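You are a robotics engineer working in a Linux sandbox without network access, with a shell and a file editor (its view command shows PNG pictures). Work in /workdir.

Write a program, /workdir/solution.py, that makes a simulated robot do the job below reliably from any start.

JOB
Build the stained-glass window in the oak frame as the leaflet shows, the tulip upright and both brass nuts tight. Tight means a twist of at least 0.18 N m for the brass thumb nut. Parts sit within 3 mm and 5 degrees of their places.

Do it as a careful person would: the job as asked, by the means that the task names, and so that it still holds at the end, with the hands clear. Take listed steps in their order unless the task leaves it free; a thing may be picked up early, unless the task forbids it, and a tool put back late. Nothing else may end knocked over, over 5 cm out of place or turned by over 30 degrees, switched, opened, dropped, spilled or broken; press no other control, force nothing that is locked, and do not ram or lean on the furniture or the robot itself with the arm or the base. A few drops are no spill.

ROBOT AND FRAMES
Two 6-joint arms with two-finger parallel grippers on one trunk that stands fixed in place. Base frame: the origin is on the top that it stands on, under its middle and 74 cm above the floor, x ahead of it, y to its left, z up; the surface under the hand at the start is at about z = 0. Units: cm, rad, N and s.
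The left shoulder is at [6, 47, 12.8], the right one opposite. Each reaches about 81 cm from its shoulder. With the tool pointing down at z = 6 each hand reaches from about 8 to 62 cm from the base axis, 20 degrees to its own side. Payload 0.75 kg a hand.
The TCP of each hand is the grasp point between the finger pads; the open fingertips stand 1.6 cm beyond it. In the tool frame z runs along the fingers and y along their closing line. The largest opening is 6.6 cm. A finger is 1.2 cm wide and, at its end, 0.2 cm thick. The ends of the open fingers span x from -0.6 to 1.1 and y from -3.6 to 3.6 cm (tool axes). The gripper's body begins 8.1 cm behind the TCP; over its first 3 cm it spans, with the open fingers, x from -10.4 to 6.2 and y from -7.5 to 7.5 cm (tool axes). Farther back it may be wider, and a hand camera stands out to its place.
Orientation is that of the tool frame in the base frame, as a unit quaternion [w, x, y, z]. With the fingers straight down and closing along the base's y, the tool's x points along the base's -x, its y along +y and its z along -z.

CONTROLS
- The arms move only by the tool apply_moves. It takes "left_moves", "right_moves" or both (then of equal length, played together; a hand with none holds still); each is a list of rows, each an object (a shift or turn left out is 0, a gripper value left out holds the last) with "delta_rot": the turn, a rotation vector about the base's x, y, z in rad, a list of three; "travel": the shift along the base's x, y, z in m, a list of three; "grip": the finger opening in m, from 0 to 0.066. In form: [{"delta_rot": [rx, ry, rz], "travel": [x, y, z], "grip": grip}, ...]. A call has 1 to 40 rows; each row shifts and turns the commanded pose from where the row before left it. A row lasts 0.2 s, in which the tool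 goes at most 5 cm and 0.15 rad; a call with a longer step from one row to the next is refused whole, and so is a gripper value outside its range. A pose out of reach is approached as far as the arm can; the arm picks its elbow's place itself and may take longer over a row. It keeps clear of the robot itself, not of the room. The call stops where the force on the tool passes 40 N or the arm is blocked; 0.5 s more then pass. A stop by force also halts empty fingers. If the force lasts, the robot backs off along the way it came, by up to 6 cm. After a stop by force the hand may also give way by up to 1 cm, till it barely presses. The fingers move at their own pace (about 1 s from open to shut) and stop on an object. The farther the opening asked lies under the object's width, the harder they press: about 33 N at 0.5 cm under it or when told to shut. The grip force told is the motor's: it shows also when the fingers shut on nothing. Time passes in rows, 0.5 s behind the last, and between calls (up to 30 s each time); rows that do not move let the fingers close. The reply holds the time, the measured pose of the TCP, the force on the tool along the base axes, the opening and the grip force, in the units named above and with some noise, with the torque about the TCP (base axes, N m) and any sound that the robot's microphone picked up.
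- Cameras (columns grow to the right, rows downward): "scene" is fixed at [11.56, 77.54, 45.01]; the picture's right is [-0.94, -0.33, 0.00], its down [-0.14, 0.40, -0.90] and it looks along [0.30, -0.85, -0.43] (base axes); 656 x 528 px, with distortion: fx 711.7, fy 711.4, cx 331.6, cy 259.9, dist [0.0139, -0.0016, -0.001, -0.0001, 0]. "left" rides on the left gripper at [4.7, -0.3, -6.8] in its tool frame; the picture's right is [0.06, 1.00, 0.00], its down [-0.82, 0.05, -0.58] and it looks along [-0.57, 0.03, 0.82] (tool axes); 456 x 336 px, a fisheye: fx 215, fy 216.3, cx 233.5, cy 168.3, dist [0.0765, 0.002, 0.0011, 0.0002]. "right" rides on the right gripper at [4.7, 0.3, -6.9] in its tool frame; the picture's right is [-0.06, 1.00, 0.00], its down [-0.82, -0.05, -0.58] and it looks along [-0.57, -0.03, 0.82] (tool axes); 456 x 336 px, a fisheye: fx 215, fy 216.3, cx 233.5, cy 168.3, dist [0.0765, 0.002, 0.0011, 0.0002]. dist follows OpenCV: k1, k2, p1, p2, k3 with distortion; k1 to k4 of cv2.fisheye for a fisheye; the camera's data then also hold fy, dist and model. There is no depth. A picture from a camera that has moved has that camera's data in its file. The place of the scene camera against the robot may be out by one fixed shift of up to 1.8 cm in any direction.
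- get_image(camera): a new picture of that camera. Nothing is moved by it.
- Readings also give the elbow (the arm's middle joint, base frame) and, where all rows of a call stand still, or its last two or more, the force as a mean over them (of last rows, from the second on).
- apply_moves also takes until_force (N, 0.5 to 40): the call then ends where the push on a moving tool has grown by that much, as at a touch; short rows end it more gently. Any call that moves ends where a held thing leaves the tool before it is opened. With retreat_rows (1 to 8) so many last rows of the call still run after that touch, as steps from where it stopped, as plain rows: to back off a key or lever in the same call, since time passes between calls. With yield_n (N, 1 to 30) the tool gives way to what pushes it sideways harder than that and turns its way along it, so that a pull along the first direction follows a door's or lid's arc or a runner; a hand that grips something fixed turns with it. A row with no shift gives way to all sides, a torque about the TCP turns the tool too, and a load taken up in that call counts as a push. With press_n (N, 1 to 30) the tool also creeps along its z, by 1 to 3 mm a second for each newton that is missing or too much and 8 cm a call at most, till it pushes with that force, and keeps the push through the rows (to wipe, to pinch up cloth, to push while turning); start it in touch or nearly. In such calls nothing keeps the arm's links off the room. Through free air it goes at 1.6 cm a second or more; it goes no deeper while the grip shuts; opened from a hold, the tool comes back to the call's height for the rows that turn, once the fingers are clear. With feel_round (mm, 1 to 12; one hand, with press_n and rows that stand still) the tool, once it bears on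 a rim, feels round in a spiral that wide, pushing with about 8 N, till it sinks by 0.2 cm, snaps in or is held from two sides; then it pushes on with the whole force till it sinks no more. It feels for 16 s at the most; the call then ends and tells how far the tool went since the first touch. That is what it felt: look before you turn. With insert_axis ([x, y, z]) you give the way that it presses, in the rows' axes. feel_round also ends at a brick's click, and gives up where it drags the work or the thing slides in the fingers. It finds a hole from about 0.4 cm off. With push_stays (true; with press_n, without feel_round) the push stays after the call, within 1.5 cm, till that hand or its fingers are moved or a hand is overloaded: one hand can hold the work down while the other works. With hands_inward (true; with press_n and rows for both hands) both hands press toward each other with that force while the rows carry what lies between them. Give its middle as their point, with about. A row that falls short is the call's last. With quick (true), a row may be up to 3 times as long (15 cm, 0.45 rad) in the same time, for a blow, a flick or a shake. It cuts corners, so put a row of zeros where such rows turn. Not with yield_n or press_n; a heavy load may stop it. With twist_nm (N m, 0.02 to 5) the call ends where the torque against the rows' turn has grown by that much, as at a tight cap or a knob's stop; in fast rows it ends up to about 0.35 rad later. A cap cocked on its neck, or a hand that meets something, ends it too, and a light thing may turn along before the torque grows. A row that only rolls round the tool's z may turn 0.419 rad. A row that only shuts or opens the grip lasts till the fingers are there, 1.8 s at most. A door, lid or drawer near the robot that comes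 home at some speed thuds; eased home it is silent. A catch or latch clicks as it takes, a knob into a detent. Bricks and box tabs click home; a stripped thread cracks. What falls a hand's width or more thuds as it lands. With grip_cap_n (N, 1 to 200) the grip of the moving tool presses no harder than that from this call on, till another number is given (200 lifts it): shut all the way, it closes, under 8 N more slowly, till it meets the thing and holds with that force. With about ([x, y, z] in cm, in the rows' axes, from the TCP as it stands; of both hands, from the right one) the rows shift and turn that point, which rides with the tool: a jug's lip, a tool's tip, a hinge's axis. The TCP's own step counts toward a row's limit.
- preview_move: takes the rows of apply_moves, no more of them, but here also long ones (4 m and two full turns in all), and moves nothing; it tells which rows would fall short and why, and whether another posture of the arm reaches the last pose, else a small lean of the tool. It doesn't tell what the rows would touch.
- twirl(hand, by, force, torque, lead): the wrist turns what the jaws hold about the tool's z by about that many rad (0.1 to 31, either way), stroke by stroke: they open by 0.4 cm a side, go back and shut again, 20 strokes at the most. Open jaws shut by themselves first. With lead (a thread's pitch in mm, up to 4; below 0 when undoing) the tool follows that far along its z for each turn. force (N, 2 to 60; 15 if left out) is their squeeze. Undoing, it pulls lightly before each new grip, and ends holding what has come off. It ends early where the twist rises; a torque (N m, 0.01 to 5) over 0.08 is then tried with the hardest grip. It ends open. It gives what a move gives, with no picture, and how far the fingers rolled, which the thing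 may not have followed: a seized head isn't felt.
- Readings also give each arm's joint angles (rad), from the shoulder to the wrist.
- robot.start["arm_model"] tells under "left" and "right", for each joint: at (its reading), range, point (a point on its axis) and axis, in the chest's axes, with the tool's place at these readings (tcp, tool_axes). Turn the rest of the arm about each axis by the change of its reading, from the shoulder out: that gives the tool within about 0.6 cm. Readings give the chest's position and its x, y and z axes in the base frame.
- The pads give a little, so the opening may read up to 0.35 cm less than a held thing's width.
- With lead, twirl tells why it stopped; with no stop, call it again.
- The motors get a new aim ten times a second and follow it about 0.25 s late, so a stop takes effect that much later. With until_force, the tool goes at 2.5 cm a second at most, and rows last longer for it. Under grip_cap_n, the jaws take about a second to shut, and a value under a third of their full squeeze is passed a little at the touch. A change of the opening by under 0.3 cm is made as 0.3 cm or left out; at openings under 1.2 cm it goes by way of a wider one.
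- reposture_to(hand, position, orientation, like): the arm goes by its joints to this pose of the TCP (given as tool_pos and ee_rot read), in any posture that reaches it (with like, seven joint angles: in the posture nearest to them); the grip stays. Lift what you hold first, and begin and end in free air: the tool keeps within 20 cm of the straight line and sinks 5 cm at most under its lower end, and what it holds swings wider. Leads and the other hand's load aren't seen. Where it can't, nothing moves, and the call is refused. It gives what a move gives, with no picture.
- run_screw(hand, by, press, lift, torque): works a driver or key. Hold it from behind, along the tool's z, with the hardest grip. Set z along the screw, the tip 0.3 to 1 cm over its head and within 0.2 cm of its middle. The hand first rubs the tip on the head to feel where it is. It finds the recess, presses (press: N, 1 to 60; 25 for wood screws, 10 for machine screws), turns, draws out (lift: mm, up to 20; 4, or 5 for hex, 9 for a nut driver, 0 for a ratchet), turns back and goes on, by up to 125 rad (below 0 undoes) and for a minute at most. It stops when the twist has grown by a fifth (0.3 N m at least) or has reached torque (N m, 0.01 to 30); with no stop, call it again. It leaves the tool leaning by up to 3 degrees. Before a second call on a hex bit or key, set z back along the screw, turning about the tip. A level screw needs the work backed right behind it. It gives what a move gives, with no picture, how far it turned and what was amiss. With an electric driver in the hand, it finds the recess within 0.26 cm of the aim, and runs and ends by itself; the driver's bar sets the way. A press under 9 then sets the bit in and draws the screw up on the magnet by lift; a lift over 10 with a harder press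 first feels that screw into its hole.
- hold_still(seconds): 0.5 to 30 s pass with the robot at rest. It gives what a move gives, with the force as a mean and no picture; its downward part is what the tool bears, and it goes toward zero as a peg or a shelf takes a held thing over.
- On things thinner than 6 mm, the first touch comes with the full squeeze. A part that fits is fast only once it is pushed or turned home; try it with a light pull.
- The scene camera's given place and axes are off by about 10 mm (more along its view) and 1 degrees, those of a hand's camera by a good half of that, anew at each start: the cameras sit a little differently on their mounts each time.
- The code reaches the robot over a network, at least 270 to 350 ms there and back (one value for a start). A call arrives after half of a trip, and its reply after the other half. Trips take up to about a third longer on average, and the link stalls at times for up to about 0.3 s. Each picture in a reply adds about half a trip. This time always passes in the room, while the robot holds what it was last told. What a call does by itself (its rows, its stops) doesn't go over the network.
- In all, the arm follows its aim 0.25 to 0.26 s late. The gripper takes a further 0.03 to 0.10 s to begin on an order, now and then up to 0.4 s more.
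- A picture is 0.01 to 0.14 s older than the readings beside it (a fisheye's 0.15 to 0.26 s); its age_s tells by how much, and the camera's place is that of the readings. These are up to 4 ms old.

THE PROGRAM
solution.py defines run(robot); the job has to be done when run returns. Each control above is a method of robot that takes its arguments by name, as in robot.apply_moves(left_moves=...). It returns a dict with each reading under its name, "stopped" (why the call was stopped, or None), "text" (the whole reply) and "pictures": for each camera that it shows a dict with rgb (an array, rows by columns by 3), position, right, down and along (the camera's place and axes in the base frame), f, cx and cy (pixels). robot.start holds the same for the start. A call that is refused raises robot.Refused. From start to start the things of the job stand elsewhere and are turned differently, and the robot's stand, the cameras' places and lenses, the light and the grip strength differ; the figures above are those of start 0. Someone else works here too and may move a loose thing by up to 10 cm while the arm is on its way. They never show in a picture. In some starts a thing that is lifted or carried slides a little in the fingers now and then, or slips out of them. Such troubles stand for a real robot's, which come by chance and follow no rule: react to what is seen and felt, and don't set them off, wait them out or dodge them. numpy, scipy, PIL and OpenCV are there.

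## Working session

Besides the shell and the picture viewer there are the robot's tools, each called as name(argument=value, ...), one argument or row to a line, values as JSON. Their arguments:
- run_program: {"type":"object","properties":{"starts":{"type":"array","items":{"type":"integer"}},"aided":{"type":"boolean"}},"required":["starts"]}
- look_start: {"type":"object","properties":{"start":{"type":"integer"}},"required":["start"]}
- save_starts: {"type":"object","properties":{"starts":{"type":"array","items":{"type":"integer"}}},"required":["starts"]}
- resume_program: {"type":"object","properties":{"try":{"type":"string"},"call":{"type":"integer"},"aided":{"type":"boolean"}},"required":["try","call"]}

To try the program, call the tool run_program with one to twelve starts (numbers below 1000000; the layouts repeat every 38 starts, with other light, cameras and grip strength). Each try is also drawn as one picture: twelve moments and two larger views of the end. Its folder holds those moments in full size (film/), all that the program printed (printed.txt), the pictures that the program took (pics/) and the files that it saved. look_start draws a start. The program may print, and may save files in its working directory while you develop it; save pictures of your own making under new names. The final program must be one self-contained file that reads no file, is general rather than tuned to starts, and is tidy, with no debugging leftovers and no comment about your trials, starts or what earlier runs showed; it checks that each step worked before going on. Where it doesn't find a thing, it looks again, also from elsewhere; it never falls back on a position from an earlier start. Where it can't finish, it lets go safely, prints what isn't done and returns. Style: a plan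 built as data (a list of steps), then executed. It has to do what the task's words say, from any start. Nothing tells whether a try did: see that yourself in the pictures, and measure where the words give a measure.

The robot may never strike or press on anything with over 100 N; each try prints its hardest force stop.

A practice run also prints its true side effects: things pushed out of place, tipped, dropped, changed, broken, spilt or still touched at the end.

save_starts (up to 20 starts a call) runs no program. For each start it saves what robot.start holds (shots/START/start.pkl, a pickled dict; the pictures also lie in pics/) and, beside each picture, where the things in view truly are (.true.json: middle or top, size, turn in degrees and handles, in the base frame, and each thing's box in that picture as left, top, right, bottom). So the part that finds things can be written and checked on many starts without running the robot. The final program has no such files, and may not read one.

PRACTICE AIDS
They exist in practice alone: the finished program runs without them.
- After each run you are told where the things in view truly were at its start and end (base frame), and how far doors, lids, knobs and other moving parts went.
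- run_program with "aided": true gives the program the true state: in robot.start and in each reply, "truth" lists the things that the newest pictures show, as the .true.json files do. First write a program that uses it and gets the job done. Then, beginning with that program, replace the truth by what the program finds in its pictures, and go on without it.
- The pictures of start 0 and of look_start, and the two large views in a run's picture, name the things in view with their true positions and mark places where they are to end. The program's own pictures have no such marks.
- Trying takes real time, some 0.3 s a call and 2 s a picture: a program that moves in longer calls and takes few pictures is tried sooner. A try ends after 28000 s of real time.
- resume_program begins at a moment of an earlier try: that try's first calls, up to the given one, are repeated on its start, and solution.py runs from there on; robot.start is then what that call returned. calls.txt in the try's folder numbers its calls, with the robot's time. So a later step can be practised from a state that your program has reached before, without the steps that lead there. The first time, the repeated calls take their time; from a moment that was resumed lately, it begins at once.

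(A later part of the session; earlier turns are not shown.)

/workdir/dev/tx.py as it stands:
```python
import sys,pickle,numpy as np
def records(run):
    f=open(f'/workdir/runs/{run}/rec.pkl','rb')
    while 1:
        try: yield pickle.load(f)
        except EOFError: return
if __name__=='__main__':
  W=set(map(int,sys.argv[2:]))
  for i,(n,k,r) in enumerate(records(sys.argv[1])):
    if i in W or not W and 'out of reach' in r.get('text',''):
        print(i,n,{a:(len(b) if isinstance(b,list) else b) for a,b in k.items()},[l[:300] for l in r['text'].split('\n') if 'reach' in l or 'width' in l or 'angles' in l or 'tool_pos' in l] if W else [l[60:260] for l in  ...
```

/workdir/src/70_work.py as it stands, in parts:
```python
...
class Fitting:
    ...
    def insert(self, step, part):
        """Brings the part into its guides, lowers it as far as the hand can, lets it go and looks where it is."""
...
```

```bash
cd /workdir && python3 - <<'E'
import sys,glob;sys.path.insert(0,'/workdir/dev')
from tx import records
for d in sorted(glob.glob('runs/020*')):
  out=[]
  for i,(n,k,r) in enumerate(records(d[5:])):
    if 'twist_nm' in k:
        s=[a for a in k if a.endswith('_moves')][0].split('_')[0]
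        a,b=p[s+'_grip_width'],r[s+'_grip_width'];st=r['stopped'] or ''
        out.append(('T' if 'torque' in st else 'L' if st else '')+('.' if abs(a-b)<.035 else '[%.2f>%.2f]'%(a,b)))
    elif n!='get_image' and out and out[-1]!='|' and 'grip' not in str(k) and len(list(k.values())[0])>30: out.append('|')
    if n!='get_image':p=r
  print(d[-3:],''.join(out)[:420])
E
```

```text
380 ............T.T[2.48>2.35]|........[2.35>2.31]...T.T[2.48>2.35]
383 ....[2.34>2.30].......T.T[2.48>2.34]|............T[2.48>2.30]T.|
384 
386 [2.40>2.35]...[2.40>2.35].[2.42>2.35].[2.45>2.40].[2.42>2.35].[2.42>2.35].[2.42>2.35].[2.42>2.35]..T[2.50>2.35]L[2.50>0.00]T[2.50>2.35][2.52>2.40]T[2.50>2.35]T[2.50>2.35]|
389 
392 ................[2.40>2.33]..........T[2.48>2.33]T[2.50>2.34]|............T.T[2.48>2.33]
393 
399 ............T.T[2.48>2.34]|..[2.41>2.34].[2.38>2.34]..............T[2.50>2.34]T[2.47>2.32]
401 ....[2.39>2.35]...[2.39>2.35].....[2.42>2.35].[2.44>2.33]...[2.42>2.35].[2.39>2.33].[2.42>2.35]...[2.42>2.35].[2.39>2.35].[2.42>2.46][2.50>0.94][2.50>2.10][2.50>2.12][2.50>1.05][2.50>2.44][2.50>2.08][2.50>2.42][2.52>2.12][2.52>1.03][2.52>2.42][2.52>2.12][2.52>2.14][2.52>2.42][2.52>2.14][2.52>2.18][2.52>2.18][2.52>2.16][2.52>2.39][2.52>0.97][2.52>2.39]T[2.52>2.39][2.52>2.14][2.52>2.37][2.52>2.35]T[2.52>2.37][2.52>2.18
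406 ............T.T[2.48>2.34]|............T.T[2.45>2.34]
411 
413 ............T.T[2.49>2.35]|..................T.L[2.52>0.00]L[2.52>0.00][2.52>2.35]L[2.52>0.00]L[2.52>0.00]L[2.49>0.00]L[2.49>0.00]L[2.49>0.00][2.49>2.35]L[2.49>0.00]L[2.49>0.00][2.49>1.32]L[2.49>0.00][2.49>2.35]L[2.49>0.00]L[2.49>0.00]L[2.49>0.00]L[2.49>0.00]L[2.46>0.00]L[2.49>0.00]L[2.46>0.00]L[2.49>0.00]L[2.49>0.00][2.46>2.35]L[2.49>0.00]L[2.49>0.00]L[2.46>0.00]L[2.46>0.00]L[2.46>0.00][2.49>2.35]L[2.49>0.00]L[2.46>
```

```bash
cd /workdir && wc -l src/*.py && ls dev && cat src/10_geometry.py src/20_shapes.py
```

```text
    98 src/10_geometry.py
   193 src/20_shapes.py
    87 src/25_arm.py
   310 src/30_vision.py
    90 src/35_kinds.py
   171 src/40_world.py
   119 src/45_clear.py
   124 src/50_motion.py
   272 src/55_eyes.py
   145 src/57_survey.py
   239 src/60_plan.py
   365 src/70_work.py
   118 src/90_run.py
  2331 total
__pycache__
b1.py
b2.py
b3.py
b4.py
build.py
bundle.py
cal1.py
carve.py
carve2.py
ck.py
col.py
core.py
crop.py
d1.py
d10.py
d11.py
d12.py
d2.py
d3.py
d4.py
d5.py
d6.py
d7.py
d8.py
d9.py
ex.py
f1.py
f2.py
fake.py
fk.py
fr1.py
fr2.py
fr3.py
h_1.py
h_2.py
h_3.py
h_4.py
h_5.py
h_6.py
h_m.py
h_s.py
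h_survey.py
id1.py
id2.py
id3.py
id4.py
id5.py
ins.py
insall.sh
insr.py
insv.py
insz.py
lay.py
lay2.py
lay3.py
mont.py
obs.py
ov.py
passes.pkl
pv.py
rec.py
reg.py
reg2.py
replay.py
resume.txt
sheet.py
sm.py
sub.py
surv.py
t.py
top.py
tq.py
tr.py
tx.py
vis0.py
walls.py
worlds
xl.py
zoom.py
"""Builds the stained-glass window with two arms and their hand cameras.

Every thing is a model of convex solids whose edges are fitted to the pictures. One Kalman filter
keeps the things' poses together with the arms' own errors, so that a held part is known against
the frame far better than the readings tell. Units are cm, rad and N; a pose is a 4 x 4 matrix and
a twist is (shift, rotation vector).
"""
import contextlib
import functools
import itertools
from collections import namedtuple

import cv2
import numpy as np
from scipy.linalg import block_diag
from scipy.optimize import linear_sum_assignment
from scipy.spatial import ConvexHull
from scipy.spatial.transform import Rotation

cv2.setNumThreads(1)
RANDOM = np.random.default_rng(1)
DEG = np.pi / 180
X, Y, Z = np.eye(3)


class Trouble(Exception):
    """A step did not work out."""


# ---------------------------------------------------------------- geometry

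def pose(axes=np.eye(3), at=(0, 0, 0)):
    result = np.eye(4)
    result[:3, :3], result[:3, 3] = axes, at
    return result


def shift(x=0.0, y=0.0, z=0.0):
    return pose(at=(x, y, z))


def turn(axis, angle):
    return pose(cv2.Rodrigues(np.asarray(axis, float) * angle)[0])


def poses(axes, at):
    """Many poses, from rows of axes and of places."""
    result = np.tile(np.eye(4), (len(at), 1, 1))
    result[:, :3, :3], result[:, :3, 3] = axes, at
    return result


def invert(a):
    result = a.copy()
    result[..., :3, :3] = a[..., :3, :3].swapaxes(-1, -2)
    result[..., :3, 3:] = -result[..., :3, :3] @ a[..., :3, 3:]
    return result


def carry(a, points):
    """Points moved by a pose; by many poses, a row of points for each."""
    return points @ a[..., :3, :3].swapaxes(-1, -2) + (a[:3, 3] if a.ndim == 2 else a[:, None, :3, 3])


def twisted(twist):
    return pose(turn(twist[3:], 1.0)[:3, :3], twist[:3])


def twist_of(a):
    return np.r_[a[:3, 3], Rotation.from_matrix(a[:3, :3]).as_rotvec()]


def adjoint(a):
    """Maps a twist in the frame `a` to the frame that `a` is given in."""
    result = np.zeros((6, 6))
    result[:3, :3] = result[3:, 3:] = a[:3, :3]
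    result[:3, 3:] = np.cross(a[:3, 3], a[:3, :3].T).T
    return result


def blend(a, b, share):
    """The pose at that share of the straight way from a to b."""
    spin = twist_of(b @ invert(a))[3:]
    return pose(turn(spin, share)[:3, :3] @ a[:3, :3], a[:3, 3] + share * (b[:3, 3] - a[:3, 3]))


def norm(vectors):
    return np.sqrt(np.einsum('...i,...i', vectors, vectors))


def unit(vectors):
    vectors = np.asarray(vectors, float)
    return vectors / (norm(vectors)[..., None] + 1e-12)


def spread(*sigmas):
    """Covariance of a twist from its six deviations, in cm and degrees."""
    return np.diag((np.array(sigmas, float) * [1, 1, 1, DEG, DEG, DEG]) ** 2)


# ---------------------------------------------------------------- shapes

TABLE, OAK, PLY, LEAD, BRASS, BLACK, PAPER, GLASS, STAINED, ANY = range(10)
Solid = namedtuple('Solid', 'corners material face_material round', defaults=(None, False))


def box(xs, ys, zs, material, face_material=None):
    """A box between these bounds; one number stands for plus and minus that."""
    spans = [(-s, s) if np.isscalar(s) else s for s in (xs, ys, zs)]
    return Solid(np.array(list(itertools.product(*spans)), float), material, face_material)


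def lathe(rings, material, x=0.0, sides=20):
    """A round solid through rings of (radius, height)."""
    angles = np.arange(sides) * 2 * np.pi / sides
    corners = [(x + r * np.cos(a), r * np.sin(a), z) for r, z in rings for a in angles]
    return Solid(np.array(corners), material, None, True)


def mirrored(solids, axis):
    return solids + [s._replace(corners=s.corners * (1 - 2 * axis)) for s in solids]


class Shape:
    """A union of convex solids, with points along its edges for fitting it and for keeping clear of it."""

    def __init__(self, solids, step=0.15):
        planes, paint, self.first, edges = [], [], [], []
        for solid in solids:
            hull = ConvexHull(solid.corners)
            own = np.unique(hull.equations.round(6) + 0.0, axis=0)
            self.first.append(len(planes))
            planes += list(own)
            faced = solid.face_material is not None
            paint += [solid.face_material if faced and abs(p[1]) > 0.9 else solid.material for p in own]
            for i, neighbours in enumerate(hull.neighbors):
                for k, j in enumerate(neighbours):
                    sides = hull.equations[[i, j], :3]
                    if i < j and sides[0] @ sides[1] < 0.9999:
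                        edges.append((solid.corners[np.delete(hull.simplices[i], k)], sides, solid.round))
        self.solids, self.planes, self.paint = solids, np.array(planes, np.float32), np.array(paint)
        self.corners = np.unique(np.concatenate([s.corners for s in solids]), axis=0)
        self.bounds = np.array([self.corners.min(0), self.corners.max(0)])
        self.middle, self.half = self.bounds.mean(0), np.ptp(self.bounds, axis=0) / 2
        self._sample(edges, step)
        self.rim = np.r_[self.corners, self.points[self.spacing >= 4 * step]]

    def _sample(self, edges, step):
        rows = []
        for number, ((a, b), sides, is_round) in enumerate(edges):
            count = max(1, round(norm(b - a) / step))
            k = np.arange(count)
            away = np.abs(k - count // 2)
            level = np.where(away == 0, 2 * count, away & -away)
            fixed = np.r_[unit(b - a), sides.ravel(), number, is_round, sides[0] @ sides[1] > 0.85]
            rows.append(np.c_[a + ((k + 0.5) / count)[:, None] * (b - a), np.tile(fixed, (count, 1)), level])
        rows = np.concatenate(rows)
        filled = sum((self.distance(rows[:, :3] + 0.01 * (i * rows[:, 6:9] + j * rows[:, 9:12])) < -1e-4).astype(int)
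                     for i, j in ((1, -1), (-1, 1), (1, 1)))
        rows = rows[np.where(rows[:, 13] > 0, filled < 3, filled % 2 == 0) | (rows[:, 14] > 0) & (filled < 3)]
        self.points, self.tangents, self.sides = rows[:, :3], rows[:, 3:6], rows[:, 6:12].reshape(-1, 2, 3)
        self.edge, self.soft, self.spacing = rows[:, 12].astype(int), rows[:, 14] > 0, rows[:, 15] * step

    def rough_distance(self, points):
        return norm(np.maximum(np.abs(points - self.middle) - self.half, 0))

    def distance(self, points):
        """How far points lie outside it; near an edge somewhat less than that."""
        heights = self.planes[:, :3] @ points.T.astype(np.float32) + self.planes[:, 3:]
        return np.min([part.max(0) for part in np.split(heights, self.first[1:])], 0)

    def gaps(self, points, cap, radii=0.0):
        """For each row of points, or of balls, the least distance from it, up to `cap`."""
        rough = self.rough_distance(points)
        near = rough - radii < cap
        if near.any():
            rough[near] = np.maximum(self.distance(points[near]), np.where(rough[near] > 0, rough[near], -np.inf))
        return np.minimum((rough - radii).min(1), cap)

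    def overlap(self, place, others):
        """The share of its edges that lie inside other shapes."""
        points = carry(place, self.rim)
        return sum(np.mean(shape.distance(carry(invert(at), points)) < -0.12) for shape, at in others)

    def cast(self, origin, rays, depth):
        """For the rays that meet it nearer than `depth`: their indices, depths and planes."""
        ends = (self.bounds - origin)[:, None] / np.where(np.abs(rays) < 1e-9, 1e-9, rays)
        near, far = ends.min(0).max(1), ends.max(0).min(1)
        which = np.flatnonzero((near < far) & (far > 0) & (near < depth))
        if not len(which):
            return which, which, which
        slope = self.planes[:, :3] @ rays[which].T.astype(np.float32)
        slope[slope == 0] = 1e-9
        cut = -(self.planes[:, :3] @ origin + self.planes[:, 3]).astype(np.float32)[:, None] / slope
        inward = np.where(slope < 0, cut, -np.inf)
        enter = np.maximum.reduceat(inward, self.first)
        leave = np.minimum.reduceat(np.where(slope > 0, cut, np.inf), self.first)
        hit = np.where((enter < leave) & (enter > 0), enter, np.inf).min(0)
        met = hit < depth[which]
        return which[met], hit[met], (inward[:, met] == hit[met]).argmax(0)


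BASE_TOP, POST_TOP, STUD_TOP = 3.36, 19.28, 21.9
SOCKET_U, SOCKET_FLOOR, STUD_U = 3.22, 0.8, 10.5
PANE_WIDTH, PANE_HEIGHT, LONG_LENGTH, WEB, HEART = 6.0, 7.6, 18.4, 0.3, 0.6
RAIL_HEIGHT, RAIL_LIP, BOARD_TOP = 1.4, 0.5, 0.8
RACK_PLACES = tuple(itertools.product((-4.3, 4.3), (-8.5, 0.0, 8.5)))
HOLDER_PLACES = ((-5.22, 10.26), (0.7, 10.26))
FINGERTIP, WIDEST = 1.6, 6.6


def frame_solids():
    """The oak frame: x runs along the window, y across it."""
    base, post = (0.53, BASE_TOP), (BASE_TOP, POST_TOP)
    half = [box((SOCKET_U + 0.63, 13.03), 0.46, base, OAK), box((9.53, 11.43), 1.075, post, OAK),
            *mirrored([box((9.1, 9.53), (0.27, 1.075), post, OAK)], Y),
            lathe([(0.275, POST_TOP), (0.275, STUD_TOP - 0.15), (0.15, STUD_TOP)], BRASS, STUD_U, 12)]
    return [box(13.5, 4.8, (0, base[0]), BLACK), box(SOCKET_U - 0.63, 0.46, base, OAK),
            *mirrored([box(13.03, (0.46, 4.3), base, OAK)], Y), *mirrored(half, X)]


def long_solids():
    """A long strip, from its foot up; the grooves open along x."""
    return [box(WEB / 2, 0.3, (0, LONG_LENGTH), LEAD), *mirrored([box(0.6, (0.3, 0.45), (0, LONG_LENGTH), LEAD)], Y)]


def short_solids():
    """A short strip about its middle, along x; the grooves open along z."""
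    return [box(2.51, 0.3, HEART / 2, LEAD), *mirrored([box(2.51, (0.3, 0.45), 0.6, LEAD)], Y),
            *mirrored([box((2.51, 3.0), 0.185, HEART / 2, LEAD)], X)]


def pane_solids():
    return [box(PANE_WIDTH / 2, 0.2, (0, PANE_HEIGHT), GLASS, ANY)]


def rail_solids():
    """The top rail, from the face that rests on the posts."""
    return [box(11.8, 1.2, (0, RAIL_HEIGHT), OAK), *mirrored([box(8.78, (0.57, 1.2), (-RAIL_LIP, 0), OAK)], Y),
            *mirrored([lathe([(0.373, -0.012), (0.373, RAIL_HEIGHT + 0.012)], BLACK, STUD_U, 12)], X)]


def nut_solids():
    return [lathe([(1.28, 0), (1.28, 1.22)], BRASS), lathe([(0.79, 1.22), (0.4, 1.75)], BRASS, sides=12),
            lathe([(0.4, 1.75), (0.75, 2.05), (0.08, 3.0)], BRASS, sides=12)]


def rack_solids():
    """The pane rack: three slots along x."""
    ribs = [box(7.65, (row + side * 0.25, row + side * 1.03), (BOARD_TOP, 2.0), PLY)
            for _, row in RACK_PLACES[:3] for side in (-1, 1)]
    return [box(8.0, 11.0, (0, BOARD_TOP), PLY)] + ribs


def board_solids():
    """The strip board with the block that holds the long strips."""
    ribs = [box((-6.0, -1.05), (y - 0.19, y + 0.19), (BOARD_TOP, 2.0), PLY) for y in (-10.03, -5.52, -1.01)]
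    return [box(8.0, 12.5, (0, BOARD_TOP), PLY), box((-7.52, 2.98), (8.52, 12.0), (BOARD_TOP, 3.8), PLY)] + ribs


def leaflet_solids():
    """The leaflet leans back from its foot at -y."""
    side = ((-9.6, 0), (-9.3, 0), (9.4, 26.5), (9.7, 26.3))
    return [Solid(np.array([(x, y, z) for x in (-21, 21) for y, z in side], float), PAPER)]


def finger_solids(opening):
    """The two fingers in the tool's axes: for each the blade and its root."""
    tip = [(x, y, 1.53) for x in (-0.145, 0.86) for y in (0.06, 0.23)]
    waist = [(x, y, -2.47) for x in (-1.56, 1.65) for y in (0.44, 2.02)]
    root = [(x, y, z) for x, z, inner in ((-3.1, -6.8, 0.85), (3.1, -6.8, 0.5), (2.9, -3.9, 0.4)) for y in (inner, 2.9)]
    return mirrored([Solid(np.array(part) + Y * opening / 2, BLACK) for part in (tip + waist, waist + root)], Y)


@functools.lru_cache(40)
def finger_shape(opening):
    return Shape(finger_solids(opening))


@functools.lru_cache(40)
def hand_shape(opening):
    """The whole gripper, its body a little too large, for keeping clear."""
    tip = [(x, y, FINGERTIP) for x in (-0.3, 0.97) for y in (0.0, 0.25)]
    waist = [(x, y, -2.5) for x in (-1.9, 1.9) for y in (0.25, 2.1)]
    root = [(x, y, z) for x, z in ((-3.2, -7), (3.2, -7), (3.1, -3.9), (-2.9, -4.4)) for y in (0.35, 3.0)]
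    fingers = [Solid(np.array(part) + Y * opening / 2, BLACK) for part in (tip + waist, waist + root)]
    bracket = ((-10.2, -8.6), (-11.5, -11.4), (-7.5, -15.5), (-3.5, -17.5), (-3.5, -12.5), (-7.5, -8.9))
    return Shape(mirrored(fingers, Y) + [
        box(3.4, 7.8, (-10.3, -6.7), BLACK), box((3.4, 6.5), 1.6, (-9.6, -6.4), BLACK),
        box((-4.1, 3.0), 3.5, (-17.5, -10.3), BLACK),
        Solid(np.array([(x, y, z) for x, z in bracket for y in (-3.3, 3.3)]), BLACK)], 0.5)
```

```bash
cd /workdir && cat src/25_arm.py src/30_vision.py
```

```text
# ---------------------------------------------------------------- the arms' geometry

SHOULDERS = {'left': np.array([6.0, 47.0, 12.79]), 'right': np.array([6.0, -47.0, 12.79])}
UPPER_ARM, ELBOW_ANGLE, FOREARM, HAND = 30.594, 0.1974, 30.0, 19.98
JOINT_AXES = (2, 1, 1, 2, 1, 2)
JOINT_PLACES = np.array([(0, 0, 0), (0, 0, 0), (UPPER_ARM * np.sin(ELBOW_ANGLE), 0, UPPER_ARM * np.cos(ELBOW_ANGLE)),
                         (0, 0, FOREARM), (0, 0, 0), (0, 0, HAND)])
WAIST, UPPER, FORE, ROLL, WRIST, TOOL = range(6)
LINK_WEIGHTS = ((UPPER, (1, 0, 17), 8.8), (FORE, (0, 0, 15), 7.8), (TOOL, (-1, 0, -12), 8.8))
SAG = np.array([0.0, 2.4, 2.0, 19.0, 7.0, 0.0]) * 1e-3
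FRICTION, LOAD_FRICTION = np.array([2.2, 4.0, 5.2, 2.7, 2.1, 2.2]) * 1e-3, np.array([0, 1.2, 0, 0, 0, 0]) * 1e-3


def joint_limits(side):
    """The range that is used; toward the middle the waist ends where the arm would meet the trunk."""
    waist = (-1.31, 0.9) if side == 'left' else (-0.9, 1.31)
    return np.array([waist, (-1.3, 1.18), (0.36, 2.8), (-2.98, 2.98), (0.25, 2.14), (-2.98, 2.98)]).T


def link_poses(side, joints):
    """The six links' poses for rows of joint angles; the last is the tool's."""
    joints = np.atleast_2d(joints)
    steps = np.tile(np.eye(4), (6, len(joints), 1, 1))
    for step, axis, angles, place in zip(steps, JOINT_AXES, joints.T, JOINT_PLACES):
        i, j = (axis + 1) % 3, (axis + 2) % 3
        step[:, i, i] = step[:, j, j] = np.cos(angles)
        step[:, j, i], step[:, i, j], step[:, :3, 3] = np.sin(angles), -np.sin(angles), place
    steps[0, :, :3, 3] = SHOULDERS[side]
    return np.stack(list(itertools.accumulate(steps, np.matmul)), 1)


def tool_pose(side, joints):
    return link_poses(side, joints)[0, TOOL]


def solve_joints(side, tools):
    """Joint angles for tool poses, elbow up and wrist bent forward; they may lie beyond the limits."""
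    wrist = tools[..., :3, 3] - HAND * tools[..., :3, 2] - SHOULDERS[side]
    waist, out = np.arctan2(wrist[..., 1], wrist[..., 0]), np.hypot(wrist[..., 0], wrist[..., 1])
    bend = np.arccos(np.clip((norm(wrist) ** 2 - UPPER_ARM ** 2 - FOREARM ** 2) / (2 * UPPER_ARM * FOREARM), -1, 1))
    lean = np.arctan2(out, wrist[..., 2]) - np.arctan2(FOREARM * np.sin(bend), UPPER_ARM + FOREARM * np.cos(bend))
    cw, sw, cp, sp = np.cos(waist), np.sin(waist), np.cos(lean + bend), np.sin(lean + bend)
    forearm = np.stack([cw * cp, sw * cp, -sp, -sw, cw, 0 * cw, cw * sp, sw * sp, cp], -1).reshape(*cw.shape, 3, 3)
    rest = forearm @ tools[..., :3, :3]
    return np.stack([waist, lean - ELBOW_ANGLE, bend + ELBOW_ANGLE, np.arctan2(rest[..., 1, 2], rest[..., 0, 2]),
                     np.arccos(rest[..., 2, 2].clip(-1, 1)), np.arctan2(rest[..., 2, 1], -rest[..., 2, 0])], -1)


def joint_room(side, joints):
    """How far the joints are from their nearest limit; for the stretching elbow, 12 cm of reach count as a rad."""
    low, high = joint_limits(side)
    spare = (UPPER_ARM + FOREARM) * (np.cos((low[FORE] - ELBOW_ANGLE) / 2) - np.cos((joints[..., FORE] - ELBOW_ANGLE) / 2))
    room = np.minimum(joints - low, high - joints)
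    room[..., FORE] = np.minimum(spare / 12, high[FORE] - joints[..., FORE])
    return room.min(-1)


def within_limits(side, joints):
    low, high = joint_limits(side)
    return joints.clip(low - 0.03, high + 0.03)


def joint_twists(links):
    """The twist, in the base frame, that each joint gives the tool per rad."""
    axes = np.array([link[:3, axis] for link, axis in zip(links, JOINT_AXES)])
    return np.c_[np.cross(links[:, :3, 3], axes), axes].T


def slackness(side, joints):
    """For rows of joint angles: how far each joint sags behind its command, and how far friction holds it back."""
    links, torque = link_poses(side, joints), np.zeros(np.atleast_2d(joints).shape)
    for link, centre, weight in LINK_WEIGHTS:
        at = carry(links[:, link], np.array([centre], float))[:, 0]
        for joint in range(link + 1):
            torque[:, joint] += weight * np.cross(links[:, joint, :3, JOINT_AXES[joint]], at - links[:, joint, :3, 3])[:, 2] / 100
    return SAG * torque, FRICTION + LOAD_FRICTION * np.abs(torque)


def tool_reading(side, reply):
    return pose(Rotation.from_quat(np.roll(reply[side + '_ee_rot'], -1)).as_matrix(), reply[side + '_tool_pos'])


def camera_pose(picture):
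    left, _, right = np.linalg.svd(np.array([picture['right'], picture['down'], picture['along']]).T)
    return pose(left @ right, picture['position'])


# ---------------------------------------------------------------- pictures

# Material, then mean and deviation of (log red/green, log blue/green, log green) against the table's.
COLOURS = (
    (TABLE, (0.00, 0.00, 0.00), (0.035, 0.045, 0.25)),
    (TABLE, (0.02, -0.03, -0.45), (0.04, 0.06, 0.25)),
    (OAK, (0.37, -0.22, 0.05), (0.06, 0.09, 0.22)),
    (OAK, (0.47, -0.38, -0.35), (0.06, 0.10, 0.28)),
    (OAK, (0.58, -0.52, -0.90), (0.08, 0.13, 0.35)),
    (PLY, (0.25, -0.08, 0.22), (0.05, 0.07, 0.18)),
    (PLY, (0.35, -0.20, -0.10), (0.06, 0.09, 0.25)),
    (PLY, (0.48, -0.38, -0.65), (0.08, 0.12, 0.30)),
    (LEAD, (0.13, 0.11, -0.45), (0.05, 0.06, 0.28)),
    (LEAD, (0.08, 0.03, -1.05), (0.06, 0.07, 0.30)),
    (LEAD, (0.23, -0.02, -0.85), (0.07, 0.08, 0.32)),
    (BRASS, (0.40, -0.75, -0.30), (0.10, 0.20, 0.40)),
    (BRASS, (0.20, -0.70, -0.55), (0.08, 0.24, 0.35)),
    (BRASS, (0.20, -0.35, 0.30), (0.07, 0.14, 0.18)),
    (BLACK, (0.15, 0.05, -1.45), (0.07, 0.09, 0.42)),
    (PAPER, (0.15, 0.06, 0.28), (0.045, 0.055, 0.22)),
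    (GLASS, (0.04, 0.02, 0.12), (0.055, 0.06, 0.28)),
)
CLIPPED, GLARING = 250, np.array([-0.12, -0.12, 5.8])
COLOUR_LOW, COLOUR_STEP, COLOUR_BINS = np.array([-0.3, -1.4, -2.4]), np.array([0.02, 0.03, 0.1]), (56, 60, 32)


def colour_table():
    """How well each colour suits each material, from 0 to 255."""
    grid = np.indices(COLOUR_BINS).reshape(3, -1).T * COLOUR_STEP + COLOUR_LOW
    table = np.zeros((ANY + 1, len(grid)), np.float32)
    table[ANY] = 0.6
    for material, mean, deviation in COLOURS:
        table[material] = np.maximum(table[material], 1 / (1 + (norm((grid - mean) / deviation) / 2.3) ** 6))
    table[STAINED] = 1 - table[TABLE]
    return (255 * table).astype(np.uint8)


SUITS = colour_table()


def log_colours(rgb):
    level = np.log(cv2.GaussianBlur(rgb.astype(np.float32), (0, 0), 0.7) + 10)
    return np.dstack([level[..., 0] - level[..., 1], level[..., 2] - level[..., 1], level[..., 1]])


def table_colour(rgb, known=None):
    """The table's colour in a picture: the greenest colour that is common there, unless the camera is overexposed."""
    if known is GLARING or known is None and np.mean(rgb.min(2) >= CLIPPED) > 0.3:
        return GLARING
    colours = log_colours(rgb)[::3, ::3].reshape(-1, 3)
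    colours = colours[colours[:, 2] > 4.3]
    centre = known
    if known is None:
        centre = np.median(colours[colours[:, 0] <= np.percentile(colours[:, 0], 30)], 0)
    for _ in range(3):
        near = colours[norm((colours - centre) / (0.06, 0.09, 0.7)) < 1]
        if len(near) < 500:
            break
        centre = np.median(near, 0)
    return centre


def gradients(image):
    """The products of a colour image's slopes along its columns and rows."""
    dx, dy = (cv2.Sobel(image, cv2.CV_32F, *order, scale=1 / 8) for order in ((1, 0), (0, 1)))
    return [np.einsum('ijk,ijk->ij', a, b) for a, b in ((dx, dx), (dx, dy), (dy, dy))]


def look_up(image, pixels):
    pixels = pixels.astype(np.float32)
    return cv2.remap(image, pixels[..., 0], pixels[..., 1], cv2.INTER_LINEAR, borderMode=cv2.BORDER_REPLICATE)


class View:
    """A fisheye picture, with where its camera stood and what is thought to be in it."""

    def __init__(self, picture, table):
        self.rgb, self.table = picture['rgb'], table
        if table is GLARING:
            self.rgb = self.rgb + np.maximum(self.rgb - np.float32(170), 0) ** 2 / 95
        self.size = np.array(self.rgb.shape[1::-1])
        self.focal = np.array([picture['f'], picture['fy']])
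        self.centre = np.array([picture['cx'], picture['cy']])
        self.bend = np.r_[np.array(picture['dist'])[::-1], 1.0]
        self.pose, self.robot_parts = np.eye(4), []
        self.arm = self.joints = self.opening = self.other = None

    def project(self, points):
        """Pixels of points in the camera's frame."""
        radius = np.hypot(points[..., 0], points[..., 1]) + 1e-9
        angle = np.arctan2(radius, points[..., 2])
        return points[..., :2] * (angle * np.polyval(self.bend, angle ** 2) / radius)[..., None] * self.focal + self.centre

    def pixels(self, points):
        return self.project(carry(invert(self.pose), points))

    def rays(self, pixels):
        flat = (pixels - self.centre) / self.focal
        radius = angle = norm(flat) + 1e-9
        for _ in range(6):
            angle = radius / np.polyval(self.bend, angle ** 2)
        return np.c_[flat * (np.sin(angle) / radius)[:, None], np.cos(angle)] @ self.pose[:3, :3].T

    def shows(self, pixels, border=4):
        return ((pixels > border) & (pixels < self.size - 1 - border)).all(-1) & (norm(pixels - self.centre) < 250)

    @functools.lru_cache(3)
    def colours(self):
        return log_colours(self.rgb) - self.table.astype(np.float32)

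    @functools.lru_cache(4)
    def tones(self):
        return cv2.GaussianBlur(self.rgb.astype(np.float32), (0, 0), 0.5)

    @functools.lru_cache(18)
    def materials(self, blur):
        """For each material a map of how well the pixels suit it."""
        if blur:
            return np.array([cv2.GaussianBlur(layer, (0, 0), blur) for layer in self.materials(0)])
        bins = np.rint((self.colours() - COLOUR_LOW) / COLOUR_STEP).astype(int)
        maps = SUITS[:, np.ravel_multi_index(tuple(bins.transpose(2, 0, 1)), COLOUR_BINS, mode='clip')]
        if self.table is GLARING:
            red, green, blue = self.rgb.transpose(2, 0, 1)
            for material, glare in ((TABLE, (green > 290) & (red < 1.03 * blue)), (PLY, (red > 290) & (red > 1.03 * blue)),
                                    (OAK, (red > 290) & (red > 1.4 * blue)), (GLASS, green > 290)):
                maps[material, glare] = 255
        return maps

    @functools.lru_cache(18)
    def edges(self, blur):
        """For eight directions a map of the edges that run across them."""
        if blur:
            return np.array([cv2.convertScaleAbs(cv2.GaussianBlur(layer, (0, 0), blur), alpha=1 + 0.25 * blur)
                             for layer in self.edges(0)])
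        xx, xy, yy = gradients(cv2.GaussianBlur(22 * np.sqrt(self.tones() + 8), (0, 0), 0.7))
        angles = np.arange(8, dtype=np.float32)[:, None, None] * np.float32(np.pi / 8)
        cos, sin = np.cos(angles), np.sin(angles)
        across = np.sqrt(np.abs(cos * cos * xx + 2 * cos * sin * xy + sin * sin * yy))
        clear = np.maximum(across - 1.5 * np.roll(across, 4, 0) - 1, 0)
        return (255 * clear / (clear + 6)).astype(np.uint8)

    def cast(self, rays, scene):
        """What each ray meets first: its depth, its index in the scene (or -1), material and normal."""
        origin = self.pose[:3, 3]
        depth = np.where(rays[:, 2] < -1e-3, -origin[2] / np.minimum(rays[:, 2], -1e-3), 1e3)
        spot = origin + rays * depth[:, None]
        material = np.where((spot[:, 0] > 0) & (spot[:, 0] < 64) & (np.abs(spot[:, 1] + 10) < 49), TABLE, ANY)
        owner, normal = np.full(len(rays), -1), np.tile(Z, (len(rays), 1))
        for number, (shape, place) in enumerate(scene):
            which, hit, plane = shape.cast(carry(invert(place), origin), rays @ place[:3, :3], depth)
            depth[which], owner[which], material[which] = hit, number, shape.paint[plane]
            normal[which] = shape.planes[plane, :3] @ place[:3, :3].T
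        return depth, owner, material, normal


class Outline:
    """The edge points of a shape that a view should show, with the materials on their two sides."""

    def __init__(self, view, shape, place, others, wanted=None, gap=3.5):
        self.view, self.place = view, place
        relative = invert(view.pose) @ place
        sight = shape.points - invert(relative)[:3, 3]
        distance = norm(sight)
        facing = np.einsum('nij,nj->ni', shape.sides, sight) < 0
        scale = view.focal[0] * norm(np.cross(shape.tangents, sight)) / distance ** 2
        use = np.where(shape.soft, facing[:, 0] != facing[:, 1], facing.any(1)) & (shape.spacing * scale > gap)
        use &= view.shows(view.project(carry(relative, shape.points)))
        if wanted is not None:
            use &= wanted(shape.points)
        index = np.flatnonzero(use)
        self.points, self.tangents = shape.points[index], shape.tangents[index]
        pixels, normals = self.projected(place)
        probes = np.concatenate([pixels, pixels - 1.4 * normals, pixels + 1.4 * normals])
        depth, owner, material, normal = (a.reshape(3, len(index), *a.shape[1:]) for a in
                                          view.cast(view.rays(probes), [(shape, place)] + others + view.robot_parts))
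        distance = distance[index]
        seen = (depth[0] > distance - 0.06) & (owner[1:] == 0).any(0)
        seen &= ~((owner[1:] > 0) & (depth[1:] < distance - 0.8)).any(0)
        distinct = material[1] != material[2]
        bent = np.einsum('ni,ni->n', normal[1], normal[2]) < 0.9
        seen &= distinct | bent | (np.abs(depth[1] - depth[2]) > 1.0)
        weight = np.where(distinct, 1.0, np.where(bent, 0.45, 0.2))
        weight *= np.where(carry(place, self.points)[:, 2] < 0.15, 0.4, 1.0)
        self.points, self.tangents, self.weight = self.points[seen], self.tangents[seen], weight[seen]
        self.left, self.right, self.index = material[1, seen], material[2, seen], index[seen]
        self.edge, self.outward = shape.edge[self.index], 1.0 * (owner[1, seen] == 0) - (owner[2, seen] == 0)

    def projected(self, place):
        relative = invert(self.view.pose) @ place
        pixels = self.view.project(carry(relative, self.points))
        along = unit(self.view.project(carry(relative, self.points + 0.01 * self.tangents)) - pixels)
        return pixels, along[:, ::-1] * (-1, 1)

    def slopes(self, place):
        """How the pixels move with a twist of the shape."""
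        relative = invert(self.view.pose) @ place
        moves = np.concatenate([np.broadcast_to(np.eye(3), (len(self.points), 3, 3)),
                                np.cross(np.eye(3), self.points[:, None])], 1)
        moved = self.view.project(carry(relative, self.points[:, None] + 1e-4 * moves))
        return ((moved - self.view.project(carry(relative, self.points))[:, None]) / 1e-4).transpose(0, 2, 1)

    def rate(self, place, twists, blur):
        """A rough mark for how well each of many twists of the shape suits the picture."""
        pick = slice(None, None, len(self.points) // 220 + 1)
        pixels, normals = (a[pick] for a in self.projected(place))
        moved = pixels + (twists @ self.slopes(place)[pick].reshape(-1, 6).T).reshape(len(twists), -1, 2)
        width, height = self.view.size

        def read(maps, layer, offset):
            at = np.rint(moved + offset * normals).astype(np.int32)
            index = (layer * height + at[..., 1].clip(0, height - 1)) * width + at[..., 0].clip(0, width - 1)
            return maps.ravel()[index] * np.float32(1 / 255)

        materials, left, right, reach = self.view.materials(blur), self.left[pick], self.right[pick], 1 + blur
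        direction = np.rint(np.arctan2(normals[:, 1], normals[:, 0]) * 8 / np.pi).astype(int) % 8
        on_left, on_right = read(materials, left, -reach), read(materials, right, reach)
        mark = read(self.view.edges(blur), direction, 0) * (0.4 + on_left * on_right) + 0.3 * (on_left + on_right)
        mark -= 0.25 * (left != right) * (read(materials, left, reach) + read(materials, right, -reach))
        return mark @ self.weight[pick] * pick.step

    def measure(self, place, reach):
        """For each point: how far off the picture's edge lies, how clear it is, and the slopes of that offset.

        The last of the seven slopes is for a picture that shows the whole outline a little too wide or too narrow.
        """
        pixels, normals = self.projected(place)
        steps = np.arange(-reach - 2, reach + 2.01, 0.5)
        line = pixels[:, None] + steps[:, None] * normals[:, None]
        along = normals[:, None, ::-1] * (-1.3, 1.3)
        tones = sum(look_up(self.view.tones(), line + k * along) for k in (-1, 0, 1)) / 3
        contrast = norm(tones[:, 5:-3] - tones[:, 3:-5])
        width, height = self.view.size
        at = np.rint(line).astype(int).clip(0, (width - 1, height - 1))
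        suits = [self.view.materials(0)[side[:, None], at[..., 1], at[..., 0]] / 255 for side in (self.left, self.right)]
        support = np.sqrt((0.15 + 0.85 * np.maximum(suits[0][:, :-8], suits[0][:, 1:-7]))
                          * (0.15 + 0.85 * np.maximum(suits[1][:, 8:], suits[1][:, 7:-1])))
        strength = contrast * 11 / np.sqrt(tones[:, 4:-4].mean(2) + 8)
        steps, clear = steps[4:-4], support * np.maximum(strength - 2, 0) / (strength + 6)
        peak = np.zeros(contrast.shape, bool)
        peak[:, 1:-1] = (contrast[:, 1:-1] >= contrast[:, :-2]) & (contrast[:, 1:-1] > contrast[:, 2:])
        best = (peak * clear * np.exp(-0.5 * (steps / (0.7 * reach)) ** 2)).argmax(1).clip(1, len(steps) - 2)
        rows = np.arange(len(best))
        before, top, after = (contrast[rows, best + k] for k in (-1, 0, 1))
        offset = steps[best] + 0.25 * np.clip((before - after) / (before - 2 * top + after - 1e-6), -1, 1)
        return offset, (peak * clear)[rows, best], np.c_[np.einsum('ni,nij->nj', normals, self.slopes(place)), self.outward]


Fit = namedtuple('Fit', 'place information pull quality amount')
LEAST_DOUBT = spread(*[0.002] * 3, *[0.01] * 3)
BLEED = 0.4
MODEL_DOUBT = spread(*[0.012] * 3, *[0.03] * 3)


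def outlines_of(views, shape, place, others, wanted=None):
    outlines = [Outline(view, shape, place, others, wanted) for view in views]
    return [outline for outline in outlines if len(outline.points) > 3]


def search(outlines, place, covariance, offset):
    """The twist that suits the pictures best, by ever narrower random trials about the prior's `offset`."""
    slopes = np.concatenate([outline.slopes(place) for outline in outlines])
    firmness = np.linalg.inv(covariance)
    twist, doubt = np.zeros(6), covariance * 1.5
    for _ in range(7):
        reach = np.sqrt(np.einsum('nij,jk,nik->n', slopes, doubt, slopes).mean())
        blur = 5.0 if reach > 14 else 2.5 if reach > 5 else 1.0
        trials = twist + RANDOM.standard_normal((500, 6)) @ np.linalg.cholesky(doubt).T
        trials[0] = twist
        marks = sum(outline.rate(place, trials, blur) for outline in outlines)
        marks -= 0.4 * np.einsum('ni,ij,nj->n', trials - offset, firmness, trials - offset)
        best = trials[np.argsort(-marks)[:25]]
        twist, doubt = best[:12].mean(0), np.cov(best.T) * 1.3 + doubt * 0.04
        if reach < 1.2:
            break
    return twist


def fit(views, shape, expected, covariance, others, wanted=None):
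    """Fits a shape to pictures, from its expected pose and the covariance of that (in its own frame)."""
    place, covariance = expected, covariance + LEAST_DOUBT
    outlines = outlines_of(views, shape, place, others, wanted)
    for share in (1.0, 0.2):
        if not outlines:
            break
        slopes = np.concatenate([outline.slopes(place) for outline in outlines])
        if np.einsum('nij,jk,nik->n', slopes, covariance * share, slopes).mean() < (1.0 if share == 1 else 8.0):
            break
        offset = twist_of(invert(place) @ expected)
        place = place @ twisted(search(outlines, place, covariance * share, offset * share))
        outlines = outlines_of(views, shape, place, others, wanted)
    if not outlines:
        return Fit(expected, np.zeros((6, 6)), np.zeros(6), 0.0, 0.0)
    firmness = block_diag(np.linalg.inv(covariance), 1 / BLEED ** 2)
    weight = np.concatenate([outline.weight for outline in outlines])
    crowd = np.concatenate([np.bincount(outline.edge)[outline.edge] for outline in outlines])
    trust = weight / (0.2 ** 2 + 0.2 ** 2 * crowd)
    for reach, scale in ((3.0, 1.2), (2.5, 0.8), (2.0, 0.6), (2.0, 0.5)):
        offset, clear, slope = (np.concatenate(a) for a in zip(*[o.measure(place, reach) for o in outlines]))
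        step, back = np.zeros(7), np.r_[twist_of(invert(place) @ expected), 0]
        for _ in range(3):
            strength = trust * clear / (1 + ((offset - slope @ step) / scale) ** 2)
            information = slope.T @ (strength[:, None] * slope)
            step = np.linalg.solve(information + firmness, slope.T @ (strength * offset) + firmness @ back)
        place = place @ twisted(step[:6])
    offset = offset - slope @ step
    agree = np.minimum(clear / 0.5, 1) * np.exp(-0.5 * (offset / 0.7) ** 2)
    information = information[:6, :6] - np.outer(information[6, :6], information[6, :6]) / (information + firmness)[6, 6]
    return Fit(place, information, slope.T[:6] @ (strength * offset), agree @ weight / weight.sum(), weight.sum())
```

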